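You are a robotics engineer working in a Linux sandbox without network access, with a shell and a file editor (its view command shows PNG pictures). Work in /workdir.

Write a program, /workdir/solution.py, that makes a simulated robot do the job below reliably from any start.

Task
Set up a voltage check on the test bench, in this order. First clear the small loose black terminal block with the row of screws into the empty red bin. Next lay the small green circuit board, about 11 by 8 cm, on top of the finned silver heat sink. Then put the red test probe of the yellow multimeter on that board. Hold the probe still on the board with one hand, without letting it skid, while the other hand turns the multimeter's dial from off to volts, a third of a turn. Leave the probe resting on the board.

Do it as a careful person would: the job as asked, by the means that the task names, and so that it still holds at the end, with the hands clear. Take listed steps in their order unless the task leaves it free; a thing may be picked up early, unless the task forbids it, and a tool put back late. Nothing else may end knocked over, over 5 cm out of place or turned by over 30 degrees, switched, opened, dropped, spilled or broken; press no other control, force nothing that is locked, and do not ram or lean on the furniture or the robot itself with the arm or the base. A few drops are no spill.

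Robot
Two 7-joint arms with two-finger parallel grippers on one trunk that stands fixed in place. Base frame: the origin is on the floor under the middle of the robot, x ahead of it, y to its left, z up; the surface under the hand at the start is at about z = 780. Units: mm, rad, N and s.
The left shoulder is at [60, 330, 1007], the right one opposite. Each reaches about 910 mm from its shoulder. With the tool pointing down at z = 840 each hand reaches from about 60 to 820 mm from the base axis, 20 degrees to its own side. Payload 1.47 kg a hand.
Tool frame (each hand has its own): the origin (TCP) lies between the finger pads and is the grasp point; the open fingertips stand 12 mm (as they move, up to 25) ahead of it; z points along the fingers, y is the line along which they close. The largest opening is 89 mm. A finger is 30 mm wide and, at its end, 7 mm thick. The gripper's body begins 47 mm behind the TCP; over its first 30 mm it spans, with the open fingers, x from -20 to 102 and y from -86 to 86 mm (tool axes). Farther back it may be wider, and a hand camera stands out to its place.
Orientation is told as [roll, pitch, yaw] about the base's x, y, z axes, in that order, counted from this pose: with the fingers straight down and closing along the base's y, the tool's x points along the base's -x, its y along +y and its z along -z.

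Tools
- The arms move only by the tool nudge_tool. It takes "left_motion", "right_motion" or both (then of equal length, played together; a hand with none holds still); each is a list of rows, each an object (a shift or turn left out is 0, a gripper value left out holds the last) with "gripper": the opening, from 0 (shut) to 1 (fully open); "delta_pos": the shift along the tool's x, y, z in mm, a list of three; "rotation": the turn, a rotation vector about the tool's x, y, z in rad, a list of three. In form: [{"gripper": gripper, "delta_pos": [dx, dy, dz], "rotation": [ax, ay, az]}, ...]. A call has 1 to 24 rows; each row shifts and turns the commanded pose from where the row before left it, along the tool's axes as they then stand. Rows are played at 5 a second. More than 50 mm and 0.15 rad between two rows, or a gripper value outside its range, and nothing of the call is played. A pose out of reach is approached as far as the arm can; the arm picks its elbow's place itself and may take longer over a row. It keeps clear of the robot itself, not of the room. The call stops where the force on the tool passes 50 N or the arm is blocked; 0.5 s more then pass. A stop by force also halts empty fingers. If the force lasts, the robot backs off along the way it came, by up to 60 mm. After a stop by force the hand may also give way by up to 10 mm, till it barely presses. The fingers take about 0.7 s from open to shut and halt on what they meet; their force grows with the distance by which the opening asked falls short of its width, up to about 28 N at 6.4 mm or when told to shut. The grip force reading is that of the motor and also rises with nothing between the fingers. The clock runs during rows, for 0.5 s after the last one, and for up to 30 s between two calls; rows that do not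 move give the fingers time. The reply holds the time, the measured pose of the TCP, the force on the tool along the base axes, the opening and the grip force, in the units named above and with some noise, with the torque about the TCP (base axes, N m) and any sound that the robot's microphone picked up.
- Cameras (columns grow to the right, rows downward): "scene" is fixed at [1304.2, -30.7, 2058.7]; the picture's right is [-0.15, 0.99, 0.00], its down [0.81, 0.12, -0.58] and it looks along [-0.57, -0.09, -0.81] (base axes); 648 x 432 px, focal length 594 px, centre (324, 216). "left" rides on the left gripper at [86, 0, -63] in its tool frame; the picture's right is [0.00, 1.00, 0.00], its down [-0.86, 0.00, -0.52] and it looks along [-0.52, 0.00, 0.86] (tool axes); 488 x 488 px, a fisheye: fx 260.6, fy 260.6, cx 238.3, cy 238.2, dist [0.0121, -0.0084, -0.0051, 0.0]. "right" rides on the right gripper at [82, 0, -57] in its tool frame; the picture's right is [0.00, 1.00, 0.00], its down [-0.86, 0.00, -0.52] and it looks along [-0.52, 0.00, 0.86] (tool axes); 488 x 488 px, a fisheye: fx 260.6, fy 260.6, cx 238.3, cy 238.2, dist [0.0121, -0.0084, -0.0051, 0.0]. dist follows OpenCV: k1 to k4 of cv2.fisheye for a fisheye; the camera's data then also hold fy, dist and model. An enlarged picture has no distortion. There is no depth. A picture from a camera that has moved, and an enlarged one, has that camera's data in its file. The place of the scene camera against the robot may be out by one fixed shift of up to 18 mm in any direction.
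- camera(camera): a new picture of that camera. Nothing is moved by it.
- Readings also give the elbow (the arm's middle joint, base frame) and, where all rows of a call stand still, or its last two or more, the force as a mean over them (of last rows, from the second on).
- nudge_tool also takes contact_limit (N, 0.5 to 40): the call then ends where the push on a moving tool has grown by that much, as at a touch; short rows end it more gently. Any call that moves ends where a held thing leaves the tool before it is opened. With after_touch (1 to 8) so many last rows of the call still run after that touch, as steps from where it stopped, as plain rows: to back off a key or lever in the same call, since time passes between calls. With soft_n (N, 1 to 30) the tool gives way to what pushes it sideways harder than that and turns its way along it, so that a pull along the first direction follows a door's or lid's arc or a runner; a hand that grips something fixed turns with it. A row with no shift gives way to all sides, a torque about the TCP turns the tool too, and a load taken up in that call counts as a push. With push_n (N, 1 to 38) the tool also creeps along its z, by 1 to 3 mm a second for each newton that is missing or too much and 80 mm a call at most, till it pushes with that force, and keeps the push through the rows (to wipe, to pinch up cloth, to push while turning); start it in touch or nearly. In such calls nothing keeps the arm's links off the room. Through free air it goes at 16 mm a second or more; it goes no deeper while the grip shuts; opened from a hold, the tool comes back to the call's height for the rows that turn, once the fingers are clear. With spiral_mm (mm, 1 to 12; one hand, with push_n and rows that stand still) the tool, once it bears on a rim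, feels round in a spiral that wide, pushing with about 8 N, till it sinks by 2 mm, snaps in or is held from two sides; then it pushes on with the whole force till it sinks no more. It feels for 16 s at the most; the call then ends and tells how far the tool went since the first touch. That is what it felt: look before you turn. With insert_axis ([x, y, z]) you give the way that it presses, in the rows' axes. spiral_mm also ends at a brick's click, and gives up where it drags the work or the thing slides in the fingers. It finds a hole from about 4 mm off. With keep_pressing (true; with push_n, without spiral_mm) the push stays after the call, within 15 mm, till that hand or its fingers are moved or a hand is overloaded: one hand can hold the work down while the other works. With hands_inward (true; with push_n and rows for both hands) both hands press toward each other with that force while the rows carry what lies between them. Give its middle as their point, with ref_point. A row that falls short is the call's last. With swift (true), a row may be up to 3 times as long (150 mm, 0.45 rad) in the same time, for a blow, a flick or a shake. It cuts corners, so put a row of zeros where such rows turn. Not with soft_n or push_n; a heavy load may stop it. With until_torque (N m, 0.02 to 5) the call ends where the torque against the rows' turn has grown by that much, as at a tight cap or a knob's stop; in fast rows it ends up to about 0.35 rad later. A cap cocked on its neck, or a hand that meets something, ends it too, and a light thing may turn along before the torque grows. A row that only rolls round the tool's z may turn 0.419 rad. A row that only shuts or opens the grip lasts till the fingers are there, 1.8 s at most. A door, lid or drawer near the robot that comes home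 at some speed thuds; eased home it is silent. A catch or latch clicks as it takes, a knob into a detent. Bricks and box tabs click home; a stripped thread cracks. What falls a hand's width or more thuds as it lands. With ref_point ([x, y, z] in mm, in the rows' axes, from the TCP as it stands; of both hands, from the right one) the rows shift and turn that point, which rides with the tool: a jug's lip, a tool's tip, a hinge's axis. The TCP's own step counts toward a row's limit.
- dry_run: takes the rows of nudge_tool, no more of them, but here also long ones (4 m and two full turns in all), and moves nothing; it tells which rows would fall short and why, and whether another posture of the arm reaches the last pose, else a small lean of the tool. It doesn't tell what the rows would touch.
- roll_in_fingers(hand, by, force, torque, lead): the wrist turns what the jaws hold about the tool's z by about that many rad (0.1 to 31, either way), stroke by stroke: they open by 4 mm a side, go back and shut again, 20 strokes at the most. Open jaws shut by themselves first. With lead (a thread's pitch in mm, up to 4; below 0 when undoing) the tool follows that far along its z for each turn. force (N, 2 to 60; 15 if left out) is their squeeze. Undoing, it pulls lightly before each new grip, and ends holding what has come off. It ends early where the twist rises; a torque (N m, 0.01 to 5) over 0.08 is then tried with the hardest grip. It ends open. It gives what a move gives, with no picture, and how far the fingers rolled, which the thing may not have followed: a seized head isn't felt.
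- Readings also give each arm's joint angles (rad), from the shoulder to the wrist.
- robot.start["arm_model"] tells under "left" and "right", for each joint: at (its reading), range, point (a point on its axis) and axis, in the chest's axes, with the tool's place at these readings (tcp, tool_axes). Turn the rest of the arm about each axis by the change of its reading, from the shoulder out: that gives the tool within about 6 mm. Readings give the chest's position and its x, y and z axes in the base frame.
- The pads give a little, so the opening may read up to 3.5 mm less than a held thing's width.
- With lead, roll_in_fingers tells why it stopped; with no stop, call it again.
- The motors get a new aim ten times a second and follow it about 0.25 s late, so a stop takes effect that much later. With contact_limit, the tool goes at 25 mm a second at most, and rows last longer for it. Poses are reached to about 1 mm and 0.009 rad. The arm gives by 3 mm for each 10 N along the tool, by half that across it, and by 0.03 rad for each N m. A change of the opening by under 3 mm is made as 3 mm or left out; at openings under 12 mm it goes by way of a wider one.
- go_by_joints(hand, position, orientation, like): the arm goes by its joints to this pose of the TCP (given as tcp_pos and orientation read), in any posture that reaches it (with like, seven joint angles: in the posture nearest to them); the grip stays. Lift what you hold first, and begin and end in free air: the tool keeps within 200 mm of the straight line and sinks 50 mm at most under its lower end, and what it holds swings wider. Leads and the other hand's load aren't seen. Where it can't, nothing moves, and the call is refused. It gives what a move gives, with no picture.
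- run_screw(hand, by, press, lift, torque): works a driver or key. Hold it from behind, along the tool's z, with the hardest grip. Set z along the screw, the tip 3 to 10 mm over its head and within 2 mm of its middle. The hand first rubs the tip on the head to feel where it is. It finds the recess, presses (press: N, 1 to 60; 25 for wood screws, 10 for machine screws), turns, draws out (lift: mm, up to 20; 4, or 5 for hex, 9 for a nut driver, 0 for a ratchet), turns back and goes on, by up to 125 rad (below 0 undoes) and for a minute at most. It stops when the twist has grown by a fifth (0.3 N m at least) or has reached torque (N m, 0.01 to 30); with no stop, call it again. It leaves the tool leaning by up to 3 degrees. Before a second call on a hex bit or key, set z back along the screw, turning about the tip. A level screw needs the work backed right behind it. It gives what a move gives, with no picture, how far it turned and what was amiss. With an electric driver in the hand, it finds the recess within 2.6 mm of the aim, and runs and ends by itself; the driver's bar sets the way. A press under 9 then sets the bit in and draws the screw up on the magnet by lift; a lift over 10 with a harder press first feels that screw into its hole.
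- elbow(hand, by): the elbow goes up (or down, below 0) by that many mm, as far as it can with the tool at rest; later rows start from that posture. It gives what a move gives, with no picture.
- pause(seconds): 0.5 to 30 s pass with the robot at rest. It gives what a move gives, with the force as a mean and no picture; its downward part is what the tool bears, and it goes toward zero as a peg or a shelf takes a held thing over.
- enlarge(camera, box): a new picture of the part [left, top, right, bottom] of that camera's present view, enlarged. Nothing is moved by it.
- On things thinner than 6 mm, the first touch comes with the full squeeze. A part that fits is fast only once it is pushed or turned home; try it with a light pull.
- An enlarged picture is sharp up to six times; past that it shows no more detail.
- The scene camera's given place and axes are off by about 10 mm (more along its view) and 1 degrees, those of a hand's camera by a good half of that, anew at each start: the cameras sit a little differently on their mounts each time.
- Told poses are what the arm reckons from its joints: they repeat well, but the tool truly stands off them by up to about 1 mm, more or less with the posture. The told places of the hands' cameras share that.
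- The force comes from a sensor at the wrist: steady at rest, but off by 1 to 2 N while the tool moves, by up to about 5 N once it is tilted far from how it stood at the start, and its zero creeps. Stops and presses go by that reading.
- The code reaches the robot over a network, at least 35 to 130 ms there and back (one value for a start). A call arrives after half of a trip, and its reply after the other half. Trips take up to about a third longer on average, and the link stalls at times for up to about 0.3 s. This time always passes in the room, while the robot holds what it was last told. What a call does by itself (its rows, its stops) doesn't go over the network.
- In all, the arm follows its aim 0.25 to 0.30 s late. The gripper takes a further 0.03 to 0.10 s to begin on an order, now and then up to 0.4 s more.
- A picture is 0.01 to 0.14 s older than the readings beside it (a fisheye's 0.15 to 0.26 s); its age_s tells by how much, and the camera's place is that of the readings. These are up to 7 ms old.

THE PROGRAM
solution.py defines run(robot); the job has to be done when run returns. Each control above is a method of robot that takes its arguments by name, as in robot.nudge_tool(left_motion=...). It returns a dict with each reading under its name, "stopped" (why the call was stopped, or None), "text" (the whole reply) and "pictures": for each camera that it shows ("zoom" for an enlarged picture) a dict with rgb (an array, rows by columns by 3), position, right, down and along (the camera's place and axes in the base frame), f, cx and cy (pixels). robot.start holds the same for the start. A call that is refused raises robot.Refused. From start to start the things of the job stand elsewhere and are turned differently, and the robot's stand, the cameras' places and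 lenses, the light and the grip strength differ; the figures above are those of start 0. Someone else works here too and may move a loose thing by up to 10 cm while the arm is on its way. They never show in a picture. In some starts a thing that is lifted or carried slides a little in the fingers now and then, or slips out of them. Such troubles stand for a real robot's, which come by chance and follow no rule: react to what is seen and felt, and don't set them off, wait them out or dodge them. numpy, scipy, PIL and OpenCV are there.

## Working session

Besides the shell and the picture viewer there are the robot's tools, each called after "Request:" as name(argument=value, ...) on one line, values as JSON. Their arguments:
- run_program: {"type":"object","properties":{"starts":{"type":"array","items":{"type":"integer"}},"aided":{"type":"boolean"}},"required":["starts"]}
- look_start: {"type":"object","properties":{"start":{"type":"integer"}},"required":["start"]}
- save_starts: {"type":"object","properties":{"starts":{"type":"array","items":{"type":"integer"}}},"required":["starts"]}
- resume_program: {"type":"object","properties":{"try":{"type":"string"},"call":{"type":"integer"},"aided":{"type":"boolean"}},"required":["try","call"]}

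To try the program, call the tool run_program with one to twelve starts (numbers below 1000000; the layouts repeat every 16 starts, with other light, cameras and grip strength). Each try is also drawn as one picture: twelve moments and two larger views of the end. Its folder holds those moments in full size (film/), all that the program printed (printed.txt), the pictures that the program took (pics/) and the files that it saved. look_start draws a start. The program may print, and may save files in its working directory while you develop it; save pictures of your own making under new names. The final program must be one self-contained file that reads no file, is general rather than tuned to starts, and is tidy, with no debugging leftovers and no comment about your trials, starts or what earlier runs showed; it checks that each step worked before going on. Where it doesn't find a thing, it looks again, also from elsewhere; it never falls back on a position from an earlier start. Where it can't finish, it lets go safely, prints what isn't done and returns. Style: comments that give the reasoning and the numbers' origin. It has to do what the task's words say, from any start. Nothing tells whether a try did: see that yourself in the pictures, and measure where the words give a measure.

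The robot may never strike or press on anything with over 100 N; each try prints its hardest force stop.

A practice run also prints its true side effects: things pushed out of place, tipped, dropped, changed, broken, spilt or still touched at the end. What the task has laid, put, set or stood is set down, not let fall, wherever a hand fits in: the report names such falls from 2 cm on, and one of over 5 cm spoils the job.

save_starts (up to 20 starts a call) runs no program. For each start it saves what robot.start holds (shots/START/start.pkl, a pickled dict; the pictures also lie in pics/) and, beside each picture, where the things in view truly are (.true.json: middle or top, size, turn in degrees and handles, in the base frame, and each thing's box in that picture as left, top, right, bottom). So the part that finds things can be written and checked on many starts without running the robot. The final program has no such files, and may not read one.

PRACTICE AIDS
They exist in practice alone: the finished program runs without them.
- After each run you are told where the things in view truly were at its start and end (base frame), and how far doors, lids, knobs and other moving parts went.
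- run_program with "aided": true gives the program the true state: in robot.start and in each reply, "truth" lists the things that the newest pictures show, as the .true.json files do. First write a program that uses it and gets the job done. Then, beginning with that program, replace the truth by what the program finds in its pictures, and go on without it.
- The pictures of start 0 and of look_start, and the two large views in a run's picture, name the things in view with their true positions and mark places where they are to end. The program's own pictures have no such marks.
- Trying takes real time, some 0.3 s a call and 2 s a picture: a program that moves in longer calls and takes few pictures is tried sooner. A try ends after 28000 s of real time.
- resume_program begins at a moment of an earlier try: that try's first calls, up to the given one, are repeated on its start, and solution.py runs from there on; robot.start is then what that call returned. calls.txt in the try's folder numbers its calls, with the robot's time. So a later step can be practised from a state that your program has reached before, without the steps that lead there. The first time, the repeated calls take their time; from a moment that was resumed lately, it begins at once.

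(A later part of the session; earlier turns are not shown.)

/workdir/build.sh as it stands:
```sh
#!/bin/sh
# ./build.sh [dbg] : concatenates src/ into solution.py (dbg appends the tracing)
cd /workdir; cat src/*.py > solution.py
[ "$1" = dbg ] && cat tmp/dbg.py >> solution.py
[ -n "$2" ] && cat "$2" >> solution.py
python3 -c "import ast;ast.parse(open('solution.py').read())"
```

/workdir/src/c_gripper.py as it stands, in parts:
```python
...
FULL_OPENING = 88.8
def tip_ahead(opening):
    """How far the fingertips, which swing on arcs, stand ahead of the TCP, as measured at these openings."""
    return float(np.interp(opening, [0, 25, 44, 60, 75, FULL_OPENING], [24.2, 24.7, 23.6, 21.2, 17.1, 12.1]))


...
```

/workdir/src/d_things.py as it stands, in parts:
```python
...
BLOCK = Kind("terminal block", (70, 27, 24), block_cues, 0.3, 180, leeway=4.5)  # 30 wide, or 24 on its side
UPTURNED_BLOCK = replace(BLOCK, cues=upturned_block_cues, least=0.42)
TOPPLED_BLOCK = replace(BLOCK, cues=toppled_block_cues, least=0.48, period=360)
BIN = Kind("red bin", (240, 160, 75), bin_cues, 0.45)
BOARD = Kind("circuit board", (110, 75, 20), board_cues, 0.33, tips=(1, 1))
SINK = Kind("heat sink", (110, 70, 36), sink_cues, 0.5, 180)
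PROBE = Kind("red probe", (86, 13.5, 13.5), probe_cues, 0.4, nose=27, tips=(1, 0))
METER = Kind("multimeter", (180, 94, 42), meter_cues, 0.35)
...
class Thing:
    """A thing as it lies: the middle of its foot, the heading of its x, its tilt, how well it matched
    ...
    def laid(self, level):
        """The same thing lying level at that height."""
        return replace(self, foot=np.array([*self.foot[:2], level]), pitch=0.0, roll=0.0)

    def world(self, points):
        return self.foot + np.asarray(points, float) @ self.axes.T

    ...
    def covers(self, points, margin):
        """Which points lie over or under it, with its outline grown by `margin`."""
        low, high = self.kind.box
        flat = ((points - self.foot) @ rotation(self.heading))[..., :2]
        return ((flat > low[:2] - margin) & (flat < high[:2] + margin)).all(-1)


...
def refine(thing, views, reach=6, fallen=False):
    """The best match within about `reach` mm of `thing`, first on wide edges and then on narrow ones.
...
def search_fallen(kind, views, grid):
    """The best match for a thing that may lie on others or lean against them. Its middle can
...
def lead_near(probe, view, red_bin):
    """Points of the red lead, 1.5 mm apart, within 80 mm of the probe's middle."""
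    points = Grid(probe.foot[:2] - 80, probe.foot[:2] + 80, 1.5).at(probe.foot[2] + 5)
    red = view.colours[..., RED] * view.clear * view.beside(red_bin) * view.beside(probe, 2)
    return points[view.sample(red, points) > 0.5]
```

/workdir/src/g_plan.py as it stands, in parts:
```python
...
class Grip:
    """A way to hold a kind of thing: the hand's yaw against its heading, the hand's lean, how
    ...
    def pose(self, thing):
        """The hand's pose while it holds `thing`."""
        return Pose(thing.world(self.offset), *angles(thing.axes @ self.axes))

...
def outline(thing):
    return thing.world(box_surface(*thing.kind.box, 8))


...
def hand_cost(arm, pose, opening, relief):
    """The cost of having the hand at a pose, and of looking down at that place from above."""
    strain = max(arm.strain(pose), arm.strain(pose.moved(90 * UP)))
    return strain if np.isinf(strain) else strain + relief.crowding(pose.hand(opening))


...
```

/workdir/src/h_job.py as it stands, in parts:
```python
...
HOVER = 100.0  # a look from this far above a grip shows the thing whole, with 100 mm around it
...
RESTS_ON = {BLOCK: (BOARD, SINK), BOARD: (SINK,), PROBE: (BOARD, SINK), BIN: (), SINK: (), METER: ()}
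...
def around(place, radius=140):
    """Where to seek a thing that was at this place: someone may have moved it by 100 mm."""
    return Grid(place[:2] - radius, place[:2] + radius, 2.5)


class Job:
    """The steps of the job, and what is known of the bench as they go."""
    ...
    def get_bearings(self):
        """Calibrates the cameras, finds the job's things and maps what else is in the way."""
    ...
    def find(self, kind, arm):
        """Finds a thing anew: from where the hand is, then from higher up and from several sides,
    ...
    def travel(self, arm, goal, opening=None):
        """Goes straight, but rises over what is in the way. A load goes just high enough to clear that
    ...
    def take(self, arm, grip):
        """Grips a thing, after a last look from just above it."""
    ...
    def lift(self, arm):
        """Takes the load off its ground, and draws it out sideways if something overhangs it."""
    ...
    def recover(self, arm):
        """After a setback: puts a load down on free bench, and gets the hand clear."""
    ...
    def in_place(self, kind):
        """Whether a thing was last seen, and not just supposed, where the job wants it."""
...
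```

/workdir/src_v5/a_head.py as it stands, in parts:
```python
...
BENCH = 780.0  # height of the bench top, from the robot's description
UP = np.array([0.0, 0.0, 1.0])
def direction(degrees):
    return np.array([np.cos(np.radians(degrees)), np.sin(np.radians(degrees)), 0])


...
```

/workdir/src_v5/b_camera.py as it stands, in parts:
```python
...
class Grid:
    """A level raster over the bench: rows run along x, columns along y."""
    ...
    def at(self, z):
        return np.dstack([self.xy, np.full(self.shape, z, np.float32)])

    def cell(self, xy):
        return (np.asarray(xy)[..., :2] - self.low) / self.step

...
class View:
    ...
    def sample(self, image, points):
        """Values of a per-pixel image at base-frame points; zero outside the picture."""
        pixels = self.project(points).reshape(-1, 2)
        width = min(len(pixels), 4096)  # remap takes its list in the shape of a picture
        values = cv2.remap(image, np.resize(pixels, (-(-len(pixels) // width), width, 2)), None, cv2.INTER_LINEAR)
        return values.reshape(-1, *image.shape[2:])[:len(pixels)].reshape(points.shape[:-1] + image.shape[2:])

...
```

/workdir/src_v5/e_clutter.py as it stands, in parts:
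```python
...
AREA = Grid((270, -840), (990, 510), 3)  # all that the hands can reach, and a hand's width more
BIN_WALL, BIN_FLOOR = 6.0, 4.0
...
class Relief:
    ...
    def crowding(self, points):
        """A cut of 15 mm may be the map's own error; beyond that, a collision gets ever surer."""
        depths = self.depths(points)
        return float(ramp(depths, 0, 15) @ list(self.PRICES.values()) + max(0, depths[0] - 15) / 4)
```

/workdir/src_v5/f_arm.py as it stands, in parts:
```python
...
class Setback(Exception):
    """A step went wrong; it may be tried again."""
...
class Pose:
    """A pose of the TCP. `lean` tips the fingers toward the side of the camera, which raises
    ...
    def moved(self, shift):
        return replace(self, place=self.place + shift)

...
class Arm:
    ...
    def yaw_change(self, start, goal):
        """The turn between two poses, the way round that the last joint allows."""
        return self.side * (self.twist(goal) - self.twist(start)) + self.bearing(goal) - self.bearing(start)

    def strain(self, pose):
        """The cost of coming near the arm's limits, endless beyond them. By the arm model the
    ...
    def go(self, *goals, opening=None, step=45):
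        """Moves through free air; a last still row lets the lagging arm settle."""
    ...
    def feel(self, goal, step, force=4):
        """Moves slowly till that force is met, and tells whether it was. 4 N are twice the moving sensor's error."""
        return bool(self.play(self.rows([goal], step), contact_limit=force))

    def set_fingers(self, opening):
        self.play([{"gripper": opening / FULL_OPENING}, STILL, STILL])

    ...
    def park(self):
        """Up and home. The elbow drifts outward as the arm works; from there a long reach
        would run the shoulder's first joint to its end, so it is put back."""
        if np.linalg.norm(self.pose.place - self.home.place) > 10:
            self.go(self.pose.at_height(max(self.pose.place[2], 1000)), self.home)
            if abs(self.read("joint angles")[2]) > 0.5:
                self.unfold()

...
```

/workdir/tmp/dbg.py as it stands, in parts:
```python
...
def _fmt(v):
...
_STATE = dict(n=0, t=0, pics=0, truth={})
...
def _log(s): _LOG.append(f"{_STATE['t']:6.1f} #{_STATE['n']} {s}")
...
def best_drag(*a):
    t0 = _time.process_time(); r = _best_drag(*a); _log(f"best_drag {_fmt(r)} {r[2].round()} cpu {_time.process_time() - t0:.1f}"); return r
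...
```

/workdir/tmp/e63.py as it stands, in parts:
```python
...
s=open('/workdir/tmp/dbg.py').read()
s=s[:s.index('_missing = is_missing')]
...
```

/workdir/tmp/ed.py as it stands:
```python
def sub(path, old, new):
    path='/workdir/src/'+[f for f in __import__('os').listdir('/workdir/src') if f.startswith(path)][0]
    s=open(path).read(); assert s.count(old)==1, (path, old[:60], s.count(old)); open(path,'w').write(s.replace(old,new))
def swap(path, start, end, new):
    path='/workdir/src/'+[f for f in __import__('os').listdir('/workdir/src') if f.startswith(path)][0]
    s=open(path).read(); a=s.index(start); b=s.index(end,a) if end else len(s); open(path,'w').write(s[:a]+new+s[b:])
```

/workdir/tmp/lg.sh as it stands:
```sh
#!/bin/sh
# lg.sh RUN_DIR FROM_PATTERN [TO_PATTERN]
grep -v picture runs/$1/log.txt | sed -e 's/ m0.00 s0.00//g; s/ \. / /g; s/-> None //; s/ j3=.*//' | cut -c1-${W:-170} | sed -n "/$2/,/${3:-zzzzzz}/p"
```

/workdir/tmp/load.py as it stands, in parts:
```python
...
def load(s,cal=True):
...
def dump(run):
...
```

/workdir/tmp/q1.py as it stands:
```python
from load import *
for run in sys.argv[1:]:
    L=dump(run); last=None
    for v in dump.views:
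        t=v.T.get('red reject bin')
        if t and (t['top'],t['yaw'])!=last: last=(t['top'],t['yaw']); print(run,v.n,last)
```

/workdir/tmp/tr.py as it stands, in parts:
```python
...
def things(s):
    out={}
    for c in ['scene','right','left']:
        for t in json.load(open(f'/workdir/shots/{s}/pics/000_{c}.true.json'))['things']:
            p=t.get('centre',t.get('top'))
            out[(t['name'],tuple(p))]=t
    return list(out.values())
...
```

View /workdir/tmp/m.png

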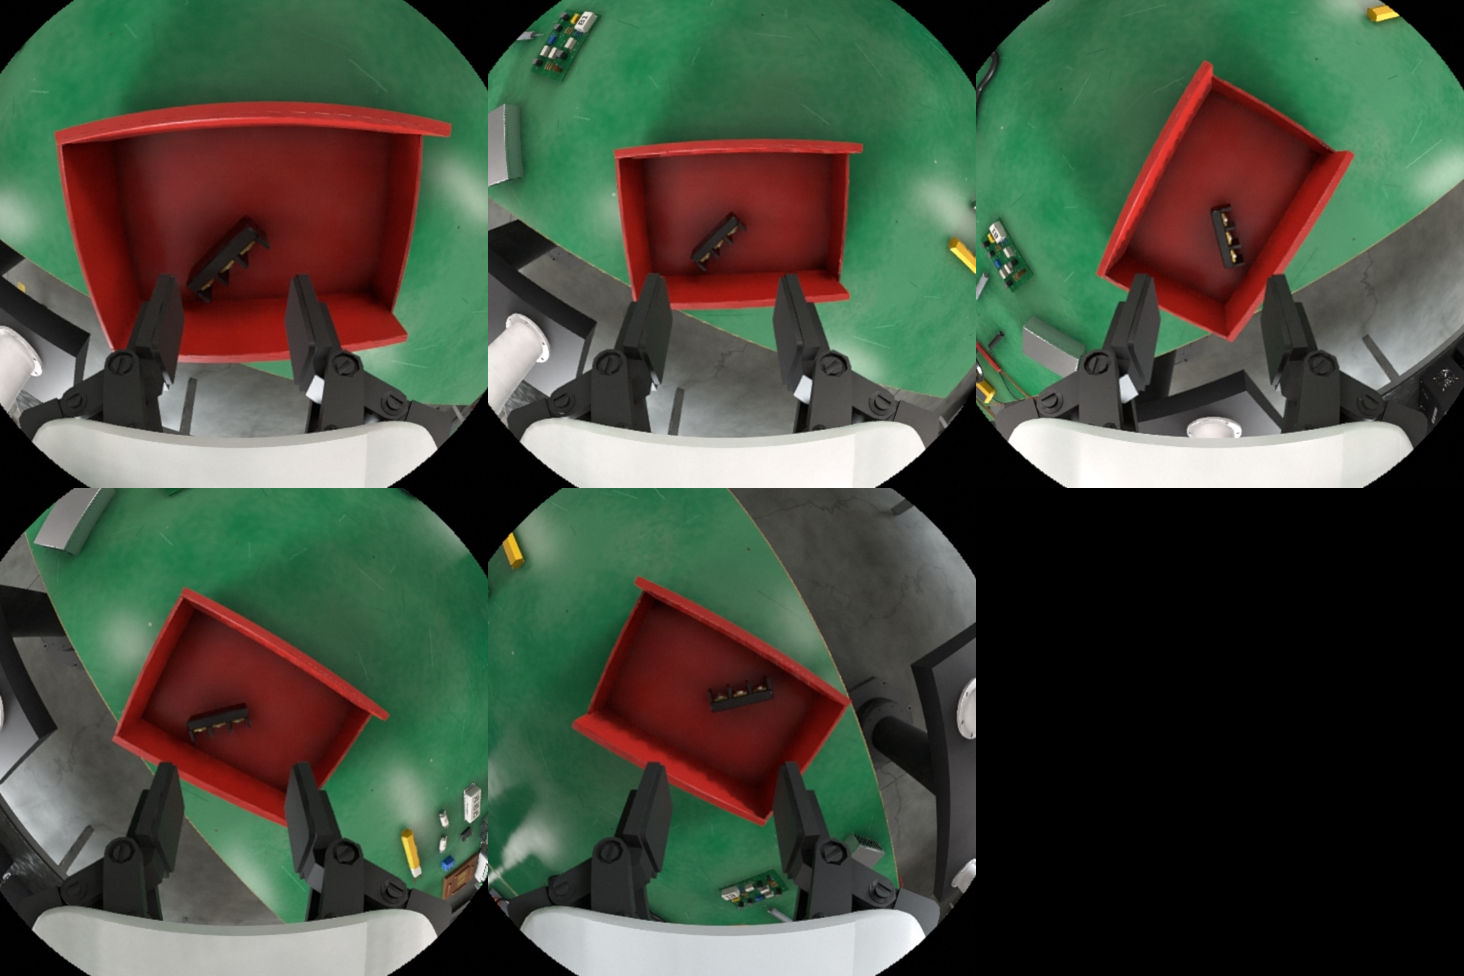

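```bash
cd /workdir; cat > tmp/e4.py <<'E'
import sys; sys.path.insert(0,'/workdir/tmp')
from ed import sub, swap
sub('e','''BIN_WALL, BIN_FLOOR = 6.0, 4.0
''','')
sub('d','''DIAL_OFFSET = -15.0''','''BIN_WALL, BIN_FLOOR = 6.0, 4.0
DIAL_OFFSET = -15.0''')
sub('d','''    @property
    def likeness(self):''','''    @property
    def deck(self):
        """The height at which other things lie on it, or in it."""
        return self.foot[2] + BIN_FLOOR if self.kind is BIN else self.top

    @property
    def likeness(self):''')
sub('h','''RESTS_ON = {BLOCK: (BOARD, SINK),''','''RESTS_ON = {BLOCK: (BIN, BOARD, SINK),''')
sub('h','''        return max([BENCH] + [thing.top for base''','''        return max([BENCH] + [thing.deck for base''')
sub('h','''        levels = {BENCH, *known, *(self.things[base].top for base in RESTS_ON[kind] if base in self.things and known)}
''','''        levels = {BENCH, *known, *(self.things[base].deck for base in RESTS_ON[kind] if base in self.things and known)}
''')
sub('h','''thing.laid(BENCH)''','''thing.laid(home.deck)''')
swap('h','''        found = [search_fallen(looks, views, around(place, 220))''','''        if thing.match <= thing.kind.least:''','''        def fit(looks):
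            free = search_fallen(looks, views, around(place, 220))
            ground = self.ground(kind, free.foot)
            if any(kind.tips) and (np.hypot(free.pitch, free.roll) > 8 or free.foot[2] > ground + 8):
                return free  # less than that may be the fit's error
            flat = refine(free.laid(ground), views)
            return flat if flat.match > free.match / 2 else free  # perched, as on the bin's rim

        thing = max((fit(looks) for looks in (kind, UPTURNED_BLOCK, TOPPLED_BLOCK) if looks == kind),
                    key=lambda thing: thing.match / thing.kind.least)
''')
sub('h','''        if thing.foot[2] == BENCH and not self.in_place(kind):
''','''        if thing.foot[2] == BENCH:
''')
E
python3 tmp/e4.py; awk 'length>120{print FILENAME":"FNR": "length}' src/*.py; sed -n '/def ground/,/def discover/p' src/h_job.py
cat > tmp/x_rim.py <<'E'


# ---- practice harness: leaves the block on the bin's corner, then drops it in the bin
_N = [0]
_aim = Job.aim
def _dropping_aim(self, arm, base, goals, goal):
    if arm.grip.kind == BLOCK and _N[0] < 2:
        _N[0] += 1
        b = self.things[BIN]
        corners = [Thing(BLOCK, b.world((-108, s * 68, 81)), b.heading + s * 45 + t) for s in (1, -1) for t in (0, 180)]
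        spot = min(corners, key=lambda c: arm.strain(arm.grip.pose(c))) if _N[0] == 1 else replace(goal, foot=goal.foot + 40 * UP)
        self.travel(arm, arm.grip.pose(spot))
        _log(f"DROP at {_fmt(arm.grip.load(arm.pose))}")
        arm.set_fingers(arm.grip.release)
        raise Setback("dropped the block on purpose")
    return _aim(self, arm, base, goals, goal)
Job.aim = _dropping_aim
_to_do = Job.to_do
Job.to_do = lambda self: [s for s in _to_do(self) if "bench" in s[0] or "block" in s[0]]
E
./build.sh dbg tmp/x_rim.py; python3 -c "import solution"
```

```text
    def ground(self, kind, place):
        """The height at which a thing of this kind would come to rest at that place."""
        return max([BENCH] + [thing.deck for base, thing in self.things.items()
                              if base in RESTS_ON[kind] and thing.covers(place, 0)])

    def spot(self, kind, views, grid):
        """Seeks a thing in the pictures, on the bench and on all that it may lie on; notes it if found."""
        known = [self.things[kind].foot[2]] if kind in self.things else []
        levels = {BENCH, *known, *(self.things[base].deck for base in RESTS_ON[kind] if base in self.things and known)}
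        found = [thing for level in levels for thing in search(kind, views, grid, level)
                 if thing.match > kind.least and level in (self.ground(kind, thing.foot), *known)]
        if not found:
            return False
        new = best_first(found)[0]
        old = self.things.get(kind, new)
        if new.match < 0.6 and np.linalg.norm(new.foot - old.foot) < 15:  # half hidden, its ends may be mixed up
            new = replace(new, heading=old.heading + wrap(new.heading - old.heading, 180))
        self.things[kind] = new
        return True

    def spot_fallen(self, kind, views, place):
        """The same for a thing that fell at that place. It may lean, or have tumbled some way off the bin's rim."""
        def fit(looks):
            free = search_fallen(looks, views, around(place, 220))
            ground = self.ground(kind, free.foot)
            if any(kind.tips) and (np.hypot(free.pitch, free.roll) > 8 or free.foot[2] > ground + 8):
                return free  # less than that may be the fit's error
            flat = refine(free.laid(ground), views)
            return flat if flat.match > free.match / 2 else free  # perched, as on the bin's rim

        thing = max((fit(looks) for looks in (kind, UPTURNED_BLOCK, TOPPLED_BLOCK) if looks == kind),
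                    key=lambda thing: thing.match / thing.kind.least)
        if thing.match <= thing.kind.least:
            return False
        self.things[kind] = thing
        if thing.foot[2] == BENCH:
            self.dropped.discard(kind)  # flat on the bench, it needs no special care any more
        return True

    def spot_in_bin(self, views):
        """The bin was empty, so anything black in it is the block, however it stands or leans; half the
        usual match will do. With its pose unknown, it is then left where it is."""
        home = self.things[BIN]
        thing = search_fallen(UPTURNED_BLOCK, views, around(home.foot, BIN.size[0] / 2))
        if thing.match <= thing.kind.least / 2 or not home.covers(thing.foot, -2 * BIN_WALL):
            return False
        self.things[BLOCK] = thing.laid(home.deck)
        self.dropped.discard(BLOCK)
        return True

    def discover(self, kind, views):
```

Request:
run_program(starts=[344,332,338,333], aided=true)

```text
start 344: the program ran to its end; ended at 245 s after 115 calls; force stops 0; side effects: none; picture: runs/031_start344/film.png
truly, at the start (base frame, mm): terminal block middle [770.0, -223.0, 792.0], turned -177.0 degrees; red reject bin top [534.0, -514.0, 784.0], turned -82.0 degrees; control board middle [620.0, -210.0, 790.0], turned 0.0 degrees; heat sink middle [419.0, -185.0, 798.0], turned -43.0 degrees; test probe middle [635.0, 176.0, 787.0], turned 94.0 degrees; multimeter dial middle [463.0, 270.0, 833.0], turned to 0.0 degrees (shut 0.0, open 240.0); load bank handwheel middle [540.0, 133.0, 828.0], turned to 0.0 degrees (shut 0.0, open 180.0); test probe middle [514.0, -26.0, 787.0], turned -85.0 degrees; multimeter middle [478.0, 274.0, 800.0],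 turned -78.0 degrees; bench breaker lever middle [650.0, 296.0, 877.0], turned to 60.0 degrees (shut 0.0, open 60.0); probe lead middle [400.0, 156.0, 705.0]
truly, at the end (base frame, mm): terminal block middle [534.0, -518.0, 796.0], turned 68.0 degrees; red reject bin top [534.0, -514.0, 784.0], turned -82.0 degrees; control board middle [620.0, -210.0, 790.0], turned 0.0 degrees; heat sink middle [419.0, -185.0, 798.0], turned -43.0 degrees; test probe middle [635.0, 176.0, 787.0], turned 94.0 degrees; multimeter dial middle [463.0, 270.0, 833.0], turned to 0.0 degrees (shut 0.0, open 240.0); bench breaker lever middle [650.0, 296.0, 877.0], turned to 60.0 degrees (shut 0.0, open 60.0); multimeter middle [478.0, 274.0, 800.0], turned -78.0 degrees; parts bin middle [534.0, -514.0, 817.0], turned -82.0 degrees; load bank handwheel middle [540.0, 133.0, 828.0], turned to 0.0 degrees (shut 0.0, open 180.0); bit case middle [680.0, 555.0, 794.0], turned -85.0 degrees; probe lead middle [400.0, 156.0, 705.0]; probe lead middle [368.0, 169.0, 693.0]
truly, parts that move: multimeter dial turns from 0 (shut) to 240 (open) degrees: 0 at the start, 0 to 0 on the way, 0 at the end; load bank handwheel turns from 0 (shut) to 180 (open) degrees: 0 at the start, 0 to 0 on the way, 0 at the end; bench breaker lever turns from 0 (shut) to 60 (open) degrees: 60 at the start, 60 to 60 on the way, 60 at the end; meter box power switch turns from 0 (shut) to 60 (open) degrees: 60 at the start, 60 to 60 on the way, 60 at the end
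Setback: the terminal block isn't seen where it was
Setback: dropped the block on purpose
Setback: dropped the block on purpose
Done.
t=245 calls=115 pics=33 cpu=75

start 332: the program ran to its end; ended at 194 s after 93 calls; force stops 0; side effects: none; picture: runs/031_start332/film.png
truly, at the start (base frame, mm): terminal block middle [692.0, -430.0, 792.0], turned -53.0 degrees; red reject bin top [502.0, -580.0, 784.0], turned 30.0 degrees; control board middle [620.0, -260.0, 790.0], turned 0.0 degrees; heat sink middle [445.0, -230.0, 798.0], turned -57.0 degrees; test probe middle [506.0, 32.0, 788.0], turned 12.0 degrees; multimeter dial middle [463.0, 220.0, 833.0], turned to 0.0 degrees (shut 0.0, open 240.0); load bank handwheel middle [540.0, 83.0, 828.0], turned to 0.0 degrees (shut 0.0, open 180.0); multimeter middle [478.0, 224.0, 800.0], turned -78.0 degrees; test probe middle [515.0, -76.0, 787.0], turned -85.0 degrees; bench breaker lever middle [650.0, 246.0, 877.0], turned to 60.0 degrees (shut 0.0, open 60.0)
truly, at the end (base frame, mm): terminal block middle [499.0, -585.0, 796.0], turned 120.0 degrees; red reject bin top [498.0, -583.0, 784.0], turned 32.0 degrees; control board middle [620.0, -260.0, 790.0], turned 0.0 degrees; heat sink middle [445.0, -230.0, 798.0], turned -57.0 degrees; test probe middle [506.0, 32.0, 788.0], turned 12.0 degrees; multimeter dial middle [463.0, 220.0, 833.0], turned to 0.0 degrees (shut 0.0, open 240.0); parts bin middle [498.0, -583.0, 817.0], turned 32.0 degrees; bench breaker lever middle [650.0, 246.0, 877.0], turned to 60.0 degrees (shut 0.0, open 60.0); multimeter middle [478.0, 224.0, 800.0], turned -78.0 degrees; load bank handwheel middle [540.0, 83.0, 828.0], turned to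 0.0 degrees (shut 0.0, open 180.0); bit case middle [680.0, 505.0, 794.0], turned -85.0 degrees; probe lead middle [367.0, 119.0, 693.0]
truly, parts that move: multimeter dial turns from 0 (shut) to 240 (open) degrees: 0 at the start, 0 to 0 on the way, 0 at the end; load bank handwheel turns from 0 (shut) to 180 (open) degrees: 0 at the start, 0 to 0 on the way, 0 at the end; bench breaker lever turns from 0 (shut) to 60 (open) degrees: 60 at the start, 60 to 60 on the way, 60 at the end; meter box range dial turns from 0 (shut) to 240 (open) degrees: 0 at the start, 0 to 0 on the way, 0 at the end; meter box power switch turns from 0 (shut) to 60 (open) degrees: 60 at the start, 60 to 60 on the way, 60 at the end
Setback: something slipped from the right hand
Setback: dropped the block on purpose
Done.
t=194 calls=93 pics=26 cpu=53

start 338: the program ran to its end; ended at 203 s after 94 calls; force stops 0; side effects: none; picture: runs/031_start338/film.png
truly, at the start (base frame, mm): terminal block middle [782.0, -147.0, 792.0], turned 169.0 degrees; red reject bin top [529.0, -381.0, 784.0], turned 90.0 degrees; control board middle [670.0, -160.0, 790.0], turned 0.0 degrees; heat sink middle [550.0, -97.0, 798.0], turned 0.0 degrees; test probe middle [451.0, -150.0, 787.0], turned -123.0 degrees; multimeter dial middle [513.0, 320.0, 833.0], turned to 0.0 degrees (shut 0.0, open 240.0); load bank handwheel middle [590.0, 183.0, 828.0], turned to 0.0 degrees (shut 0.0, open 180.0); test probe middle [564.0, 24.0, 787.0], turned -85.0 degrees; multimeter middle [528.0, 324.0, 800.0], turned -78.0 degrees; probe lead middle [417.0, 219.0, 693.0]; parts bin middle [529.0, -381.0, 817.0], turned 90.0 degrees; bench breaker lever middle [700.0,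 346.0, 877.0], turned to 60.0 degrees (shut 0.0, open 60.0)
truly, at the end (base frame, mm): terminal block middle [531.0, -387.0, 796.0], turned 60.0 degrees; red reject bin top [529.0, -382.0, 784.0], turned 90.0 degrees; control board middle [670.0, -160.0, 790.0], turned 0.0 degrees; heat sink middle [550.0, -97.0, 798.0], turned 0.0 degrees; test probe middle [451.0, -150.0, 787.0], turned -123.0 degrees; multimeter dial middle [513.0, 320.0, 833.0], turned to 0.0 degrees (shut 0.0, open 240.0); multimeter middle [528.0, 324.0, 800.0], turned -78.0 degrees; parts bin middle [529.0, -382.0, 817.0], turned 90.0 degrees; bench breaker lever middle [700.0, 346.0, 877.0], turned to 60.0 degrees (shut 0.0, open 60.0); load bank handwheel middle [590.0, 183.0, 828.0], turned to 0.0 degrees (shut 0.0, open 180.0); probe lead middle [417.0, 219.0, 693.0]; test probe middle [564.0, 24.0, 787.0], turned -85.0 degrees
truly, parts that move: multimeter dial turns from 0 (shut) to 240 (open) degrees: 0 at the start, 0 to 0 on the way, 0 at the end; load bank handwheel turns from 0 (shut) to 180 (open) degrees: 0 at the start, 0 to 0 on the way, 0 at the end; bench breaker lever turns from 0 (shut) to 60 (open) degrees: 60 at the start, 60 to 60 on the way, 60 at the end
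Setback: something slipped from the right hand
Setback: dropped the block on purpose
Done.
t=203 calls=94 pics=26 cpu=53

start 333: the program ran to its end; ended at 297 s after 133 calls; force stops 0; side effects: none; picture: runs/031_start333/film.png
truly, at the start (base frame, mm): terminal block middle [788.0, -346.0, 792.0], turned -81.0 degrees; red reject bin top [480.0, -482.0, 784.0], turned 139.0 degrees; control board middle [637.0, -252.0, 790.0], turned -160.0 degrees; heat sink middle [426.0, -169.0, 798.0], turned 158.0 degrees; test probe middle [436.0, -35.0, 787.0], turned 91.0 degrees; multimeter dial middle [463.0, 271.0, 833.0], turned to 0.0 degrees (shut 0.0, open 240.0); load bank handwheel middle [540.0, 133.0, 828.0], turned to 0.0 degrees (shut 0.0, open 180.0); test probe middle [514.0, -26.0, 787.0], turned -85.0 degrees; multimeter middle [478.0, 274.0, 800.0], turned -78.0 degrees; bench breaker lever middle [650.0, 296.0, 877.0], turned to 60.0 degrees (shut 0.0, open 60.0); probe lead middle [367.0, 169.0, 693.0]; scope probe middle [618.0, -105.0, 787.0], turned -82.0 degrees
truly, at the end (base frame, mm): terminal block middle [485.0, -484.0, 796.0], turned -40.0 degrees; red reject bin top [480.0, -482.0, 784.0], turned 139.0 degrees; control board middle [637.0, -252.0, 790.0], turned -160.0 degrees; heat sink middle [426.0, -169.0, 798.0], turned 158.0 degrees; test probe middle [436.0, -35.0, 787.0], turned 91.0 degrees; multimeter dial middle [463.0, 271.0, 833.0], turned to 0.0 degrees (shut 0.0, open 240.0); parts bin middle [480.0, -482.0, 817.0], turned 139.0 degrees; bench breaker lever middle [650.0, 296.0, 877.0], turned to 60.0 degrees (shut 0.0, open 60.0); multimeter middle [478.0, 274.0, 800.0], turned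 -78.0 degrees; load bank handwheel middle [540.0, 133.0, 828.0], turned to 0.0 degrees (shut 0.0, open 180.0); bit case middle [680.0, 555.0, 794.0], turned -85.0 degrees; probe lead middle [367.0, 169.0, 693.0]
truly, parts that move: multimeter dial turns from 0 (shut) to 240 (open) degrees: 0 at the start, 0 to 0 on the way, 0 at the end; load bank handwheel turns from 0 (shut) to 180 (open) degrees: 0 at the start, 0 to 0 on the way, 0 at the end; bench breaker lever turns from 0 (shut) to 60 (open) degrees: 60 at the start, 60 to 60 on the way, 60 at the end; meter box power switch turns from 0 (shut) to 60 (open) degrees: 60 at the start, 60 to 60 on the way, 60 at the end; meter box range dial turns from 0 (shut) to 240 (open) degrees: 0 at the start, 0 to 0 on the way, 0 at the end
Setback: dropped the block on purpose
Setback: dropped the block on purpose
Setback: the terminal block isn't seen where it was
Done.
t=297 calls=133 pics=41 cpu=83
```

```bash
cd /workdir; for s in 344 332 338 333; do echo == $s; grep -h "DROP\|STOP\|find \[block\|plan_move\|drag_clear.*True\|set_fingers \[0\]" runs/031_start$s/log.txt | cut -c1-135 | tail -n +4; done; cd tmp; python3 q1.py 031_start332
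```

```text
== 344
  63.3 #29 plan_move [block . [left right]] -> [P(1.9 right G(t180 l10 s24 k0 o49) block(535,-518,784,-82 m0.00 s0.00)) True] 
  67.8 #31 find [block right] -> block(739,-154,780,10 m0.56 s1.00) TRUE [738, -152, 792] -172
  67.8 #32 plan_move [block . [left right]] -> [P(0.8 right G(t180 l10 s0 k0 o49) block(535,-518,784,98 m0.00 s0.00)) True] 
  73.1 #34 find [block right] -> block(739,-152,780,8 m0.68 s1.00) TRUE [738, -152, 792] -172
  73.1 #35 plan_move [block . [right]] -> [P(0.8 right G(t180 l10 s0 k0 o49) block(535,-518,784,-82 m0.00 s0.00)) True] 
  84.7 #40 set_fingers [0] -> None right at (735,-152,811.2,-171,10) o30.0 F[-0.2  0.2  0.7] j3=-0.2
  92.8 #43 DROP at block(652,-569,862,-127 p-0 r0 m0.00 s0.00)
  98.0 #48 plan_move [block . [left right]] -> [P(3.8 right G(t270 l-10 s-12 k0 o89) block(535,-518,784,8 m0.00 s0.00)) True] 
 118.9 #59 find [block right] -> block(646,-570,852,57 m0.62 s1.00) TRUE [646, -569, 867] 58
 118.9 #60 plan_move [block . [left right]] -> [P(0.5 right G(t0 l0 s0 k0 o49) block(535,-518,784,68 m0.00 s0.00)) True] 
 148.9 #71 find [block right] -> block(647,-570,854,58 m0.65 s1.00) TRUE [646, -569, 867] 58
 148.9 #72 plan_move [block . [right]] -> [P(0.3 right G(t0 l0 s0 k0 o49) block(535,-518,784,68 m0.00 s0.00)) True] 
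 169.4 #77 set_fingers [0] -> None right at (646,-570,882.0,59,-0) o30.0 F[-0.1  0.2  0.3] j3=-0.7
 173.9 #79 DROP at block(535,-518,823,68 p0 r-0 m0.00 s0.00)
 179.3 #84 plan_move [block . [left right]] -> [P(0.3 right G(t0 l0 s0 k0 o49) block(535,-518,784,68 m0.00 s0.00)) True] 
 199.9 #95 find [block right] -> block(536,-519,784,66 m0.68 s1.00) TRUE [535, -518, 796] 66
 199.9 #96 plan_move [block . [right]] -> [P(0.3 right G(t0 l0 s0 k0 o49) block(535,-518,784,68 m0.00 s0.00)) True] 
 219.7 #101 set_fingers [0] -> None right at (536,-520,812.6,67,-0) o30.0 F[-0.1  0.2  0.4] j3=-0.7
 234.2 #112 find [block right] -> block(535,-519,784,68 m0.66 s1.00) TRUE [534, -518, 796] 68
== 332
  68.8 #30 set_fingers [0] -> None right at (692,-430,809.0,127,-0) o30.0 F[-0.1  0.3  0.4] j3=-0.4
  73.5 #32 STOP stopped in row 15 (right hand): the held thing left the tool; the commanded pose is now the measured one
  77.5 #36 plan_move [block . [left right]] -> [P(1.9 right G(t270 l10 s12 k0 o89) block(499,-583,784,120 m0.00 s0.00)) True] 
  98.7 #47 find [block right] -> block(590,-457,780,106 m0.71 s1.00) TRUE [591, -456, 792] 106
  98.7 #48 plan_move [block . [left right]] -> [P(0.9 right G(t90 l10 s0 k0 o89) block(499,-583,784,120 m0.00 s0.00)) True] 
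 113.6 #50 find [block right] -> block(593,-457,780,106 m0.76 s1.00) TRUE [591, -456, 792] 106
 113.6 #51 plan_move [block . [right]] -> [P(0.9 right G(t90 l10 s0 k0 o89) block(499,-583,784,120 m0.00 s0.00)) True] 
 123.8 #56 set_fingers [0] -> None right at (593,-456,804.7,-164,10) o69.9 F[-0.8  0.6  0.2] j3=-0.3
 128.9 #58 DROP at block(499,-583,824,120 p-0 r0 m0.00 s0.00)
 133.9 #63 plan_move [block . [left right]] -> [P(0.6 right G(t90 l10 s0 k0 o89) block(499,-583,784,120 m0.00 s0.00)) True] 
 152.5 #74 find [block right] -> block(492,-586,784,116 m0.70 s1.00) TRUE [493, -585, 796] 116
 152.5 #75 plan_move [block . [right]] -> [P(0.6 right G(t90 l10 s0 k0 o89) block(499,-583,784,120 m0.00 s0.00)) True] 
 174.5 #80 set_fingers [0] -> None right at (495,-584,808.6,-154,10) o69.9 F[-0.1  0.3 -0.4] j3=-0.2
 188.2 #91 find [block right] -> block(502,-584,784,120 m0.71 s1.00) TRUE [499, -585, 796] 120
== 338
  68.7 #30 set_fingers [0] -> None right at (766,-145,812.1,169,17) o29.9 F[ 0.3 -0.2  0.3] j3=-0.3
  75.1 #32 STOP stopped in row 23 (right hand): the held thing left the tool; the commanded pose is now the measured one
  79.2 #36 plan_move [block . [left right]] -> [P(2.8 right G(t0 l0 s0 k-30 o70) block(530,-385,784,-120 m0.00 s0.00)) True] 
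  97.2 #47 find [block right] -> block*(490,-189,780,30 m0.81 s1.00) TRUE [491, -191, 792] 30
  97.2 #48 plan_move [block . [left right]] -> [P(0.7 right G(t180 l0 s0 k0 o49) block(530,-385,784,60 m0.00 s0.00)) True] 
 112.5 #50 find [block right] -> block(492,-191,780,30 m0.40 s1.00) TRUE [491, -191, 792] 30
 112.5 #51 plan_move [block . [right]] -> [P(0.7 right G(t180 l0 s0 k0 o49) block(530,-385,784,60 m0.00 s0.00)) True] 
 123.4 #56 set_fingers [0] -> None right at (492,-192,808.6,-149,-0) o29.9 F[ 0.1 -0.1  0.5] j3=0.2
 128.7 #58 DROP at block(530,-385,824,60 p-0 r-0 m0.00 s0.00)
 133.8 #63 plan_move [block . [left right]] -> [P(0.3 right G(t0 l0 s0 k0 o49) block(530,-385,784,60 m0.00 s0.00)) True] 
 159.3 #75 find [block right] -> block(530,-385,784,58 m0.45 s1.00) TRUE [529, -385, 796] 59
 159.3 #76 plan_move [block . [right]] -> [P(0.3 right G(t0 l0 s0 k0 o49) block(530,-385,784,60 m0.00 s0.00)) True] 
 179.0 #81 set_fingers [0] -> None right at (530,-386,812.2,59,-0) o29.9 F[0.4 0.2 0.5] j3=-0.1
 193.4 #92 find [block right] -> block(531,-388,784,60 m0.42 s1.00) TRUE [531, -387, 796] 60
== 333
  69.0 #30 set_fingers [0] -> None right at (785,-346,805.4,-171,17) o70.0 F[-0.2 -0.2  0.1] j3=-0.2
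  77.0 #33 DROP at block(358,-520,860,94 p-0 r-0 m0.00 s0.00)
  82.2 #38 plan_move [block . [left right]] -> [P(1.8 right G(t90 l10 s12 k0 o89) block(481,-483,784,49 m0.00 s0.00)) True] 
 100.2 #49 find [block right] -> block(359,-517,853,95 m0.61 s1.00) TRUE [359, -518, 867] -85
 100.2 #50 plan_move [block . [left right]] -> [P(0.4 right G(t180 l0 s0 k0 o49) block(481,-483,784,109 m0.00 s0.00)) True] 
 136.4 #62 find [block right] -> block(359,-517,854,94 m0.58 s1.00) TRUE [359, -518, 867] -85
 136.4 #63 plan_move [block . [right]] -> [P(0.3 right G(t0 l0 s0 k0 o49) block(481,-483,784,109 m0.00 s0.00)) True] 
 156.4 #68 set_fingers [0] -> None right at (359,-518,883.1,95,-0) o29.9 F[-0.2 -0.4  0.7] j3=0.2
 160.8 #70 DROP at block(482,-483,824,109 p0 r-0 m0.00 s0.00)
 166.4 #75 plan_move [block . [left right]] -> [P(0.3 right G(t180 l0 s0 k0 o49) block(481,-483,784,109 m0.00 s0.00)) True] 
 192.8 #87 find [block right] -> block(481,-481,784,108 m0.72 s1.00) TRUE [481, -481, 796] -72
 192.8 #88 plan_move [block . [right]] -> [P(0.3 right G(t0 l0 s0 k0 o49) block(481,-483,784,109 m0.00 s0.00)) True] 
 208.2 #92 plan_move [block . [left right]] -> [P(1.3 right G(t0 l0 s0 k15 o58) block(481,-483,784,109 m0.00 s0.00)) True] 
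 228.3 #103 find [block right] -> block(438,-520,784,108 m0.63 s1.00) TRUE [437, -522, 796] -71
 228.3 #104 plan_move [block . [left right]] -> [P(3.0 right G(t0 l17 s0 k0 o49) block(481,-483,784,139 m0.00 s0.00)) True] 
 255.8 #115 find [block right] -> block(437,-521,784,108 m0.73 s1.00) TRUE [437, -522, 796] -71
 255.8 #116 plan_move [block . [right]] -> [P(3.1 right G(t0 l17 s0 k0 o49) block(481,-483,784,139 m0.00 s0.00)) True] 
 274.3 #121 set_fingers [0] -> None right at (436,-516,816.3,109,17) o29.9 F[ 0.1 -0.2  0.4] j3=1.0
 290.0 #132 find [block right] -> block(485,-483,784,140 m0.78 s1.00) TRUE [485, -484, 796] -40
031_start332 4 ([502.0, -580.0, 784.0], 30.0)
031_start332 38 ([498.0, -583.0, 784.0], 32.0)
```

```bash
cd /workdir; rm -rf src_v6; cp -r src src_v6; ./build.sh; W=150 tmp/lg.sh 030_start316 "plan_move \[probe" DROP | head -16; cd tmp; cat > v14.py <<'E'
from load import *
from PIL import Image
L=dump('030_start316'); d=[d for d in L if d['call']=='find' and d['kind']==PROBE][0]
p=[d for d in L if d['call']=='plan_move' and d['kind']==PROBE][1]
g=Grid((420,-40),(660,200),0.5); v=d['v']
a=v.sample(v.rgb,g.at(835))[::-1,::-1]
h=p['heights']; c=AREA.cell(g.xy).round().astype(int); hh=h[c[...,0],c[...,1]][::-1,::-1]
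b=cv2.applyColorMap((hh*2.5).clip(0,255).astype(np.uint8),cv2.COLORMAP_TURBO)[...,::-1]
Image.fromarray(np.hstack([v.rgb[:480],a,b])).save('m.png')
c0=AREA.cell(np.array([540,83])).round().astype(int)
print(h[c0[0],c0[1]-32:c0[1]+33]); print(h[c0[0]-32:c0[0]+33,c0[1]])
E
python3 v14.py
```

```text
 347.3 #171 plan_move [probe [left right]] -> [P(3.3 right G(t0 l0 s-48 k0 o36) probe(442,-227,836,-66)) True] 
 355.1 #173 find [probe right] -> probe(475,25,780,12 m0.61 s1.00) TRUE [506, 32, 788] 12
 355.1 #174 plan_move [probe [left right]] -> [P(2.3 right G(t0 l0 s-34 k0 o36) probe(442,-227,836,-66)) True] 
 359.2 #176 find [probe right] -> probe(476,25,780,12 m0.59 s1.00) TRUE [506, 32, 788] 12
 359.2 #177 plan_move [probe [right]] -> [P(2.6 right G(t0 l0 s-34 k0 o36) probe(442,-227,836,-66)) True] 
 359.2 #177 drag_clear [right probe] -> False 
 363.8 #179 confirm [probe right] -> True probe(482,26,780,11 m0.37 s1.00)
 367.6 #181 feel [(443,18,807.8,12,-0) 4] -> False right at (443,19,807.7,12,0) o35.5 F[ 1.1 -0.5  1.3]
 369.3 #182 set_fingers [0] right at (442,19,808.0,12,0) o13.3 F[-0.4  1.   2.3]
 369.3 #183 bare_share 0.00
 374.1 #185 feel [(433,-41,815.5,12,0) 5] -> False right at (432,-40,815.1,12,0) o13.3 F[0.6 0.1 0. ]
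 374.1 #185 lift [right] 
 377.0 #186 DROP at probe(504,-96,923,-19 p0 r0)
 380.7 #190 plan_move [probe [left right]] -> [P(1.5 right G(t180 l0 s34 k0 o36) probe(442,-227,836,-66)) True] 
 404.3 #202 fallen probe(459,-42,782,20 p1 r0 m0.81 s1.00) TRUE [517, -89, 787] -82 cpu 5
 404.3 #202 find [probe right] -> probe(458,-42,780,21 m0.82 s1.00) TRUE [517, -89, 787] -82
[ 0  0  0  0 60 60 60 66 66 66 60 60 60 60 60 60 60 60 60 60 54 54 54 54
 96 96 96 96 90 84 78 72 72 66 66 60 54 54 18 18 18  0  0  0  0  0  0  0
  0  0  0  0  0  0 60 72 72 72 78  0  0  0  0  0  0]
[ 0  0  0  0  0  0 66 72 78 78 60  0  0  0  0  0  0  0  0  0  0  0  0 66
 66 66 66 66 60 66 66 72 72 72 66 60 60 60 54  6  6  0  0  0  0  0  0  0
  0  0 90 90 90 84 84 78 78 72 66 54  0  0  0  0  0]
```

View /workdir/tmp/m.png

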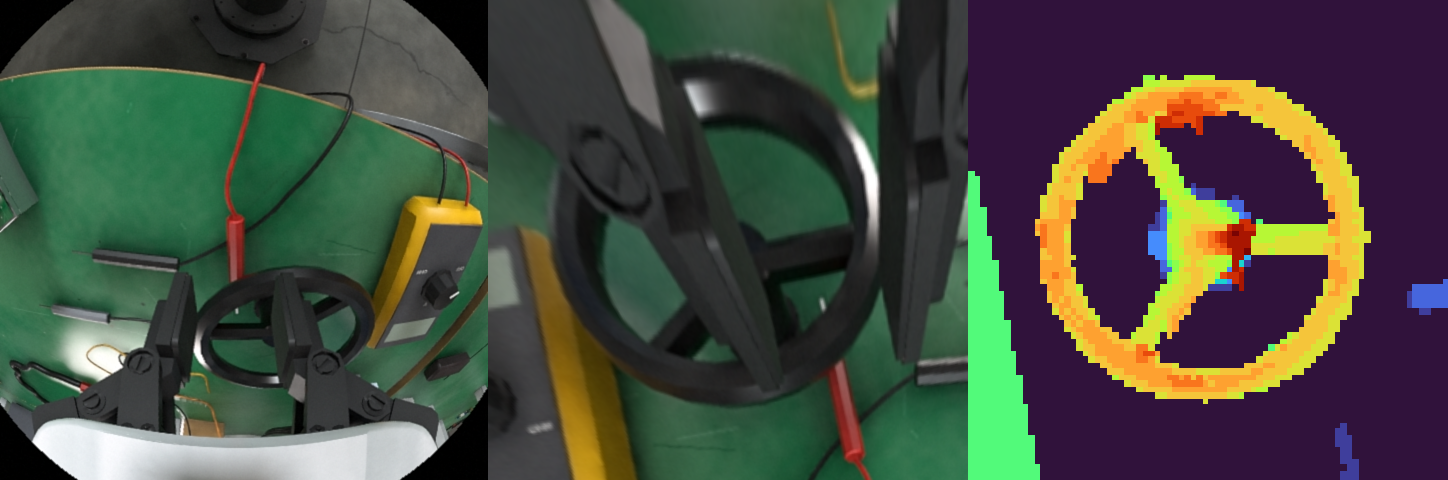

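```bash
cd /workdir; cat > tmp/e5.py <<'E'
import sys; sys.path.insert(0,'/workdir/tmp')
from ed import sub, swap
sub('d','''def lead_near(probe, view, red_bin):
    """Points of the red lead, 1.5 mm apart, within 80 mm of the probe's middle."""
    points = Grid(probe.foot[:2] - 80, probe.foot[:2] + 80, 1.5).at(probe.foot[2] + 5)
''','''def lead_near(probe, view, red_bin, radius):
    """Points of the red lead, 1.5 mm apart, that near to the probe's middle."""
    points = Grid(probe.foot[:2] - radius, probe.foot[:2] + radius, 1.5).at(probe.foot[2] + 5)
''')
sub('h','''views[-1], self.things[BIN])''','''views[-1], self.things[BIN], 80)''')
sub('g','''def in_bin(things):''','''def best_pull(arm, probe, lead, relief, front_edge):
    """The same for drawing the probe out from under something by its lead, with the fingertips laid across that.
    The nearer to the probe they press, the less slack there is to take up."""
    pulls = [(np.inf, None, None)]
    for point in lead[::4]:
        x, y, _ = point - probe.foot
        heading = np.degrees(np.arctan2(y, x))
        shift = probe.kind.size[0] * direction(heading)
        if point[0] + min(shift[0], 0) < front_edge + 20 or probe.covers(point, 12):
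            continue
        for turn in range(0, 360, 90):
            start = Pose(point + tip_ahead(0) * UP, heading + turn)
            brushing = max(hand_cost(arm, start.moved(t * shift + 2 * UP), 0, relief) for t in np.linspace(0, 1, 5))
            pulls.append((brushing + np.hypot(x, y) / 40 + (turn % 180 == 0), start, shift))
    return min(pulls, key=lambda pull: pull[0])


def in_bin(things):''')
sub('h','''        cost, start, shift = best_drag(arm, thing, relief, self.clutter.front_edge)
''','''        cost, start, shift = best_drag(arm, thing, relief, self.clutter.front_edge)
        if kind is PROBE and cost > 6:
            lead = lead_near(thing, arm.last_view, self.things[BIN], 150)
            cost, start, shift = best_pull(arm, thing, lead, relief, self.clutter.front_edge)
''')
E
python3 tmp/e5.py
cat >> tmp/dbg.py <<'E'
_best_pull = best_pull
def best_pull(*a):
    t0 = _time.process_time(); r = _best_pull(*a); _log(f"best_pull {_fmt(r)} {r[2] is not None and r[2].round()} of {len(a[2])} cpu {_time.process_time() - t0:.1f}"); return r
E
cat > tmp/x_under.py <<'E'


# ---- practice harness: tucks the probe under the wheel, then starts the job afresh (probe step only, onto the board where it lies)
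def _tuck(robot):
    job = Job(robot); job.get_bearings()
    rng = np.random.default_rng(int(abs(job.left.mount[0]) * 1e5))
    hub = np.array([*_STATE["truth"]["load bank handwheel"]["centre"][:2], BENCH])
    probe = job.things[PROBE]
    job.right.park(); job.left.park()
    for _ in range(2000):
        heading, d = rng.uniform(-40, 150), rng.choice([-1, 1]) * rng.uniform(38, 60)
        e, n = direction(heading), direction(heading + 90)
        out = np.sqrt(85 ** 2 - max(0, abs(d) - 18) ** 2)
        end = Thing(PROBE, hub + d * n + (33 - out) * e, heading)
        begin = replace(end, foot=end.foot - 100 * e)
        relief = job.relief(but=PROBE)
        if begin.foot[0] < job.clutter.front_edge + 60 or relief.crowding(outline(begin) + 12 * UP) > 1.5: continue
        if job.things[METER].covers(outline(replace(end, foot=end.foot + 20 * e)), 8).any(): continue
        opts = [(hand_cost(a, g.pose(probe), 36, relief) + hand_cost(a, g.pose(begin), 36, relief) + a.strain(g.pose(end)) + abs(a.yaw_change(g.pose(probe), g.pose(end))) / 100, a, g)
                for a in job.arms for g in [Grip(PROBE, 180, 0, 43), Grip(PROBE, 0, 0, -43)] if abs(a.yaw_change(g.pose(begin), g.pose(end))) < 1]
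        if opts and min(o[0] for o in opts) < 4: break
    else: raise Setback("no place")
    _, arm, grip = min(opts, key=lambda o: o[0])
    _log(f"TUCK {_fmt(end)} d {d:.0f} {arm.hand} {_fmt(grip)}")
    for _ in range(3):
        job.travel(arm, grip.pose(job.things[PROBE]).moved(HOVER * UP), grip.opening); job.find(PROBE, arm)
        try: job.take(arm, grip); job.lift(arm); job.travel(arm, grip.pose(begin).moved(60 * UP)); break
        except Setback as s: job.recover(arm)
    arm.feel(grip.pose(begin).moved(3 * UP), 5, force=10)
    arm.feel(grip.pose(end).moved(3 * UP - 5 * e), 5, force=3)
    arm.grip = None; arm.set_fingers(22); arm.go(arm.pose.moved(-35 * e + 7 * UP), step=10); arm.set_fingers(0)
    arm.feel(arm.pose.moved(45 * e), 4, force=3); arm.go(arm.pose.moved(-15 * e), step=10); arm.go(arm.pose.moved(150 * UP), opening=FULL_OPENING)
    arm.park(); _log("TUCKED")
    return job
_Job = Job
def Job(robot):
    global Job
    Job = _Job
    old = _tuck(robot); job = Job(robot); job.first_views = []
    for new, was in zip(job.arms, old.arms): new.reply = robot.pause(seconds=0.5)
    return job
_to_do = _Job.to_do
_Job.to_do = lambda self: [s for s in _to_do(self) if "bench" in s[0] or "leave" in s[0]]
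E
./build.sh dbg tmp/x_under.py; python3 -c "import solution"
```

```text
(no output)
```

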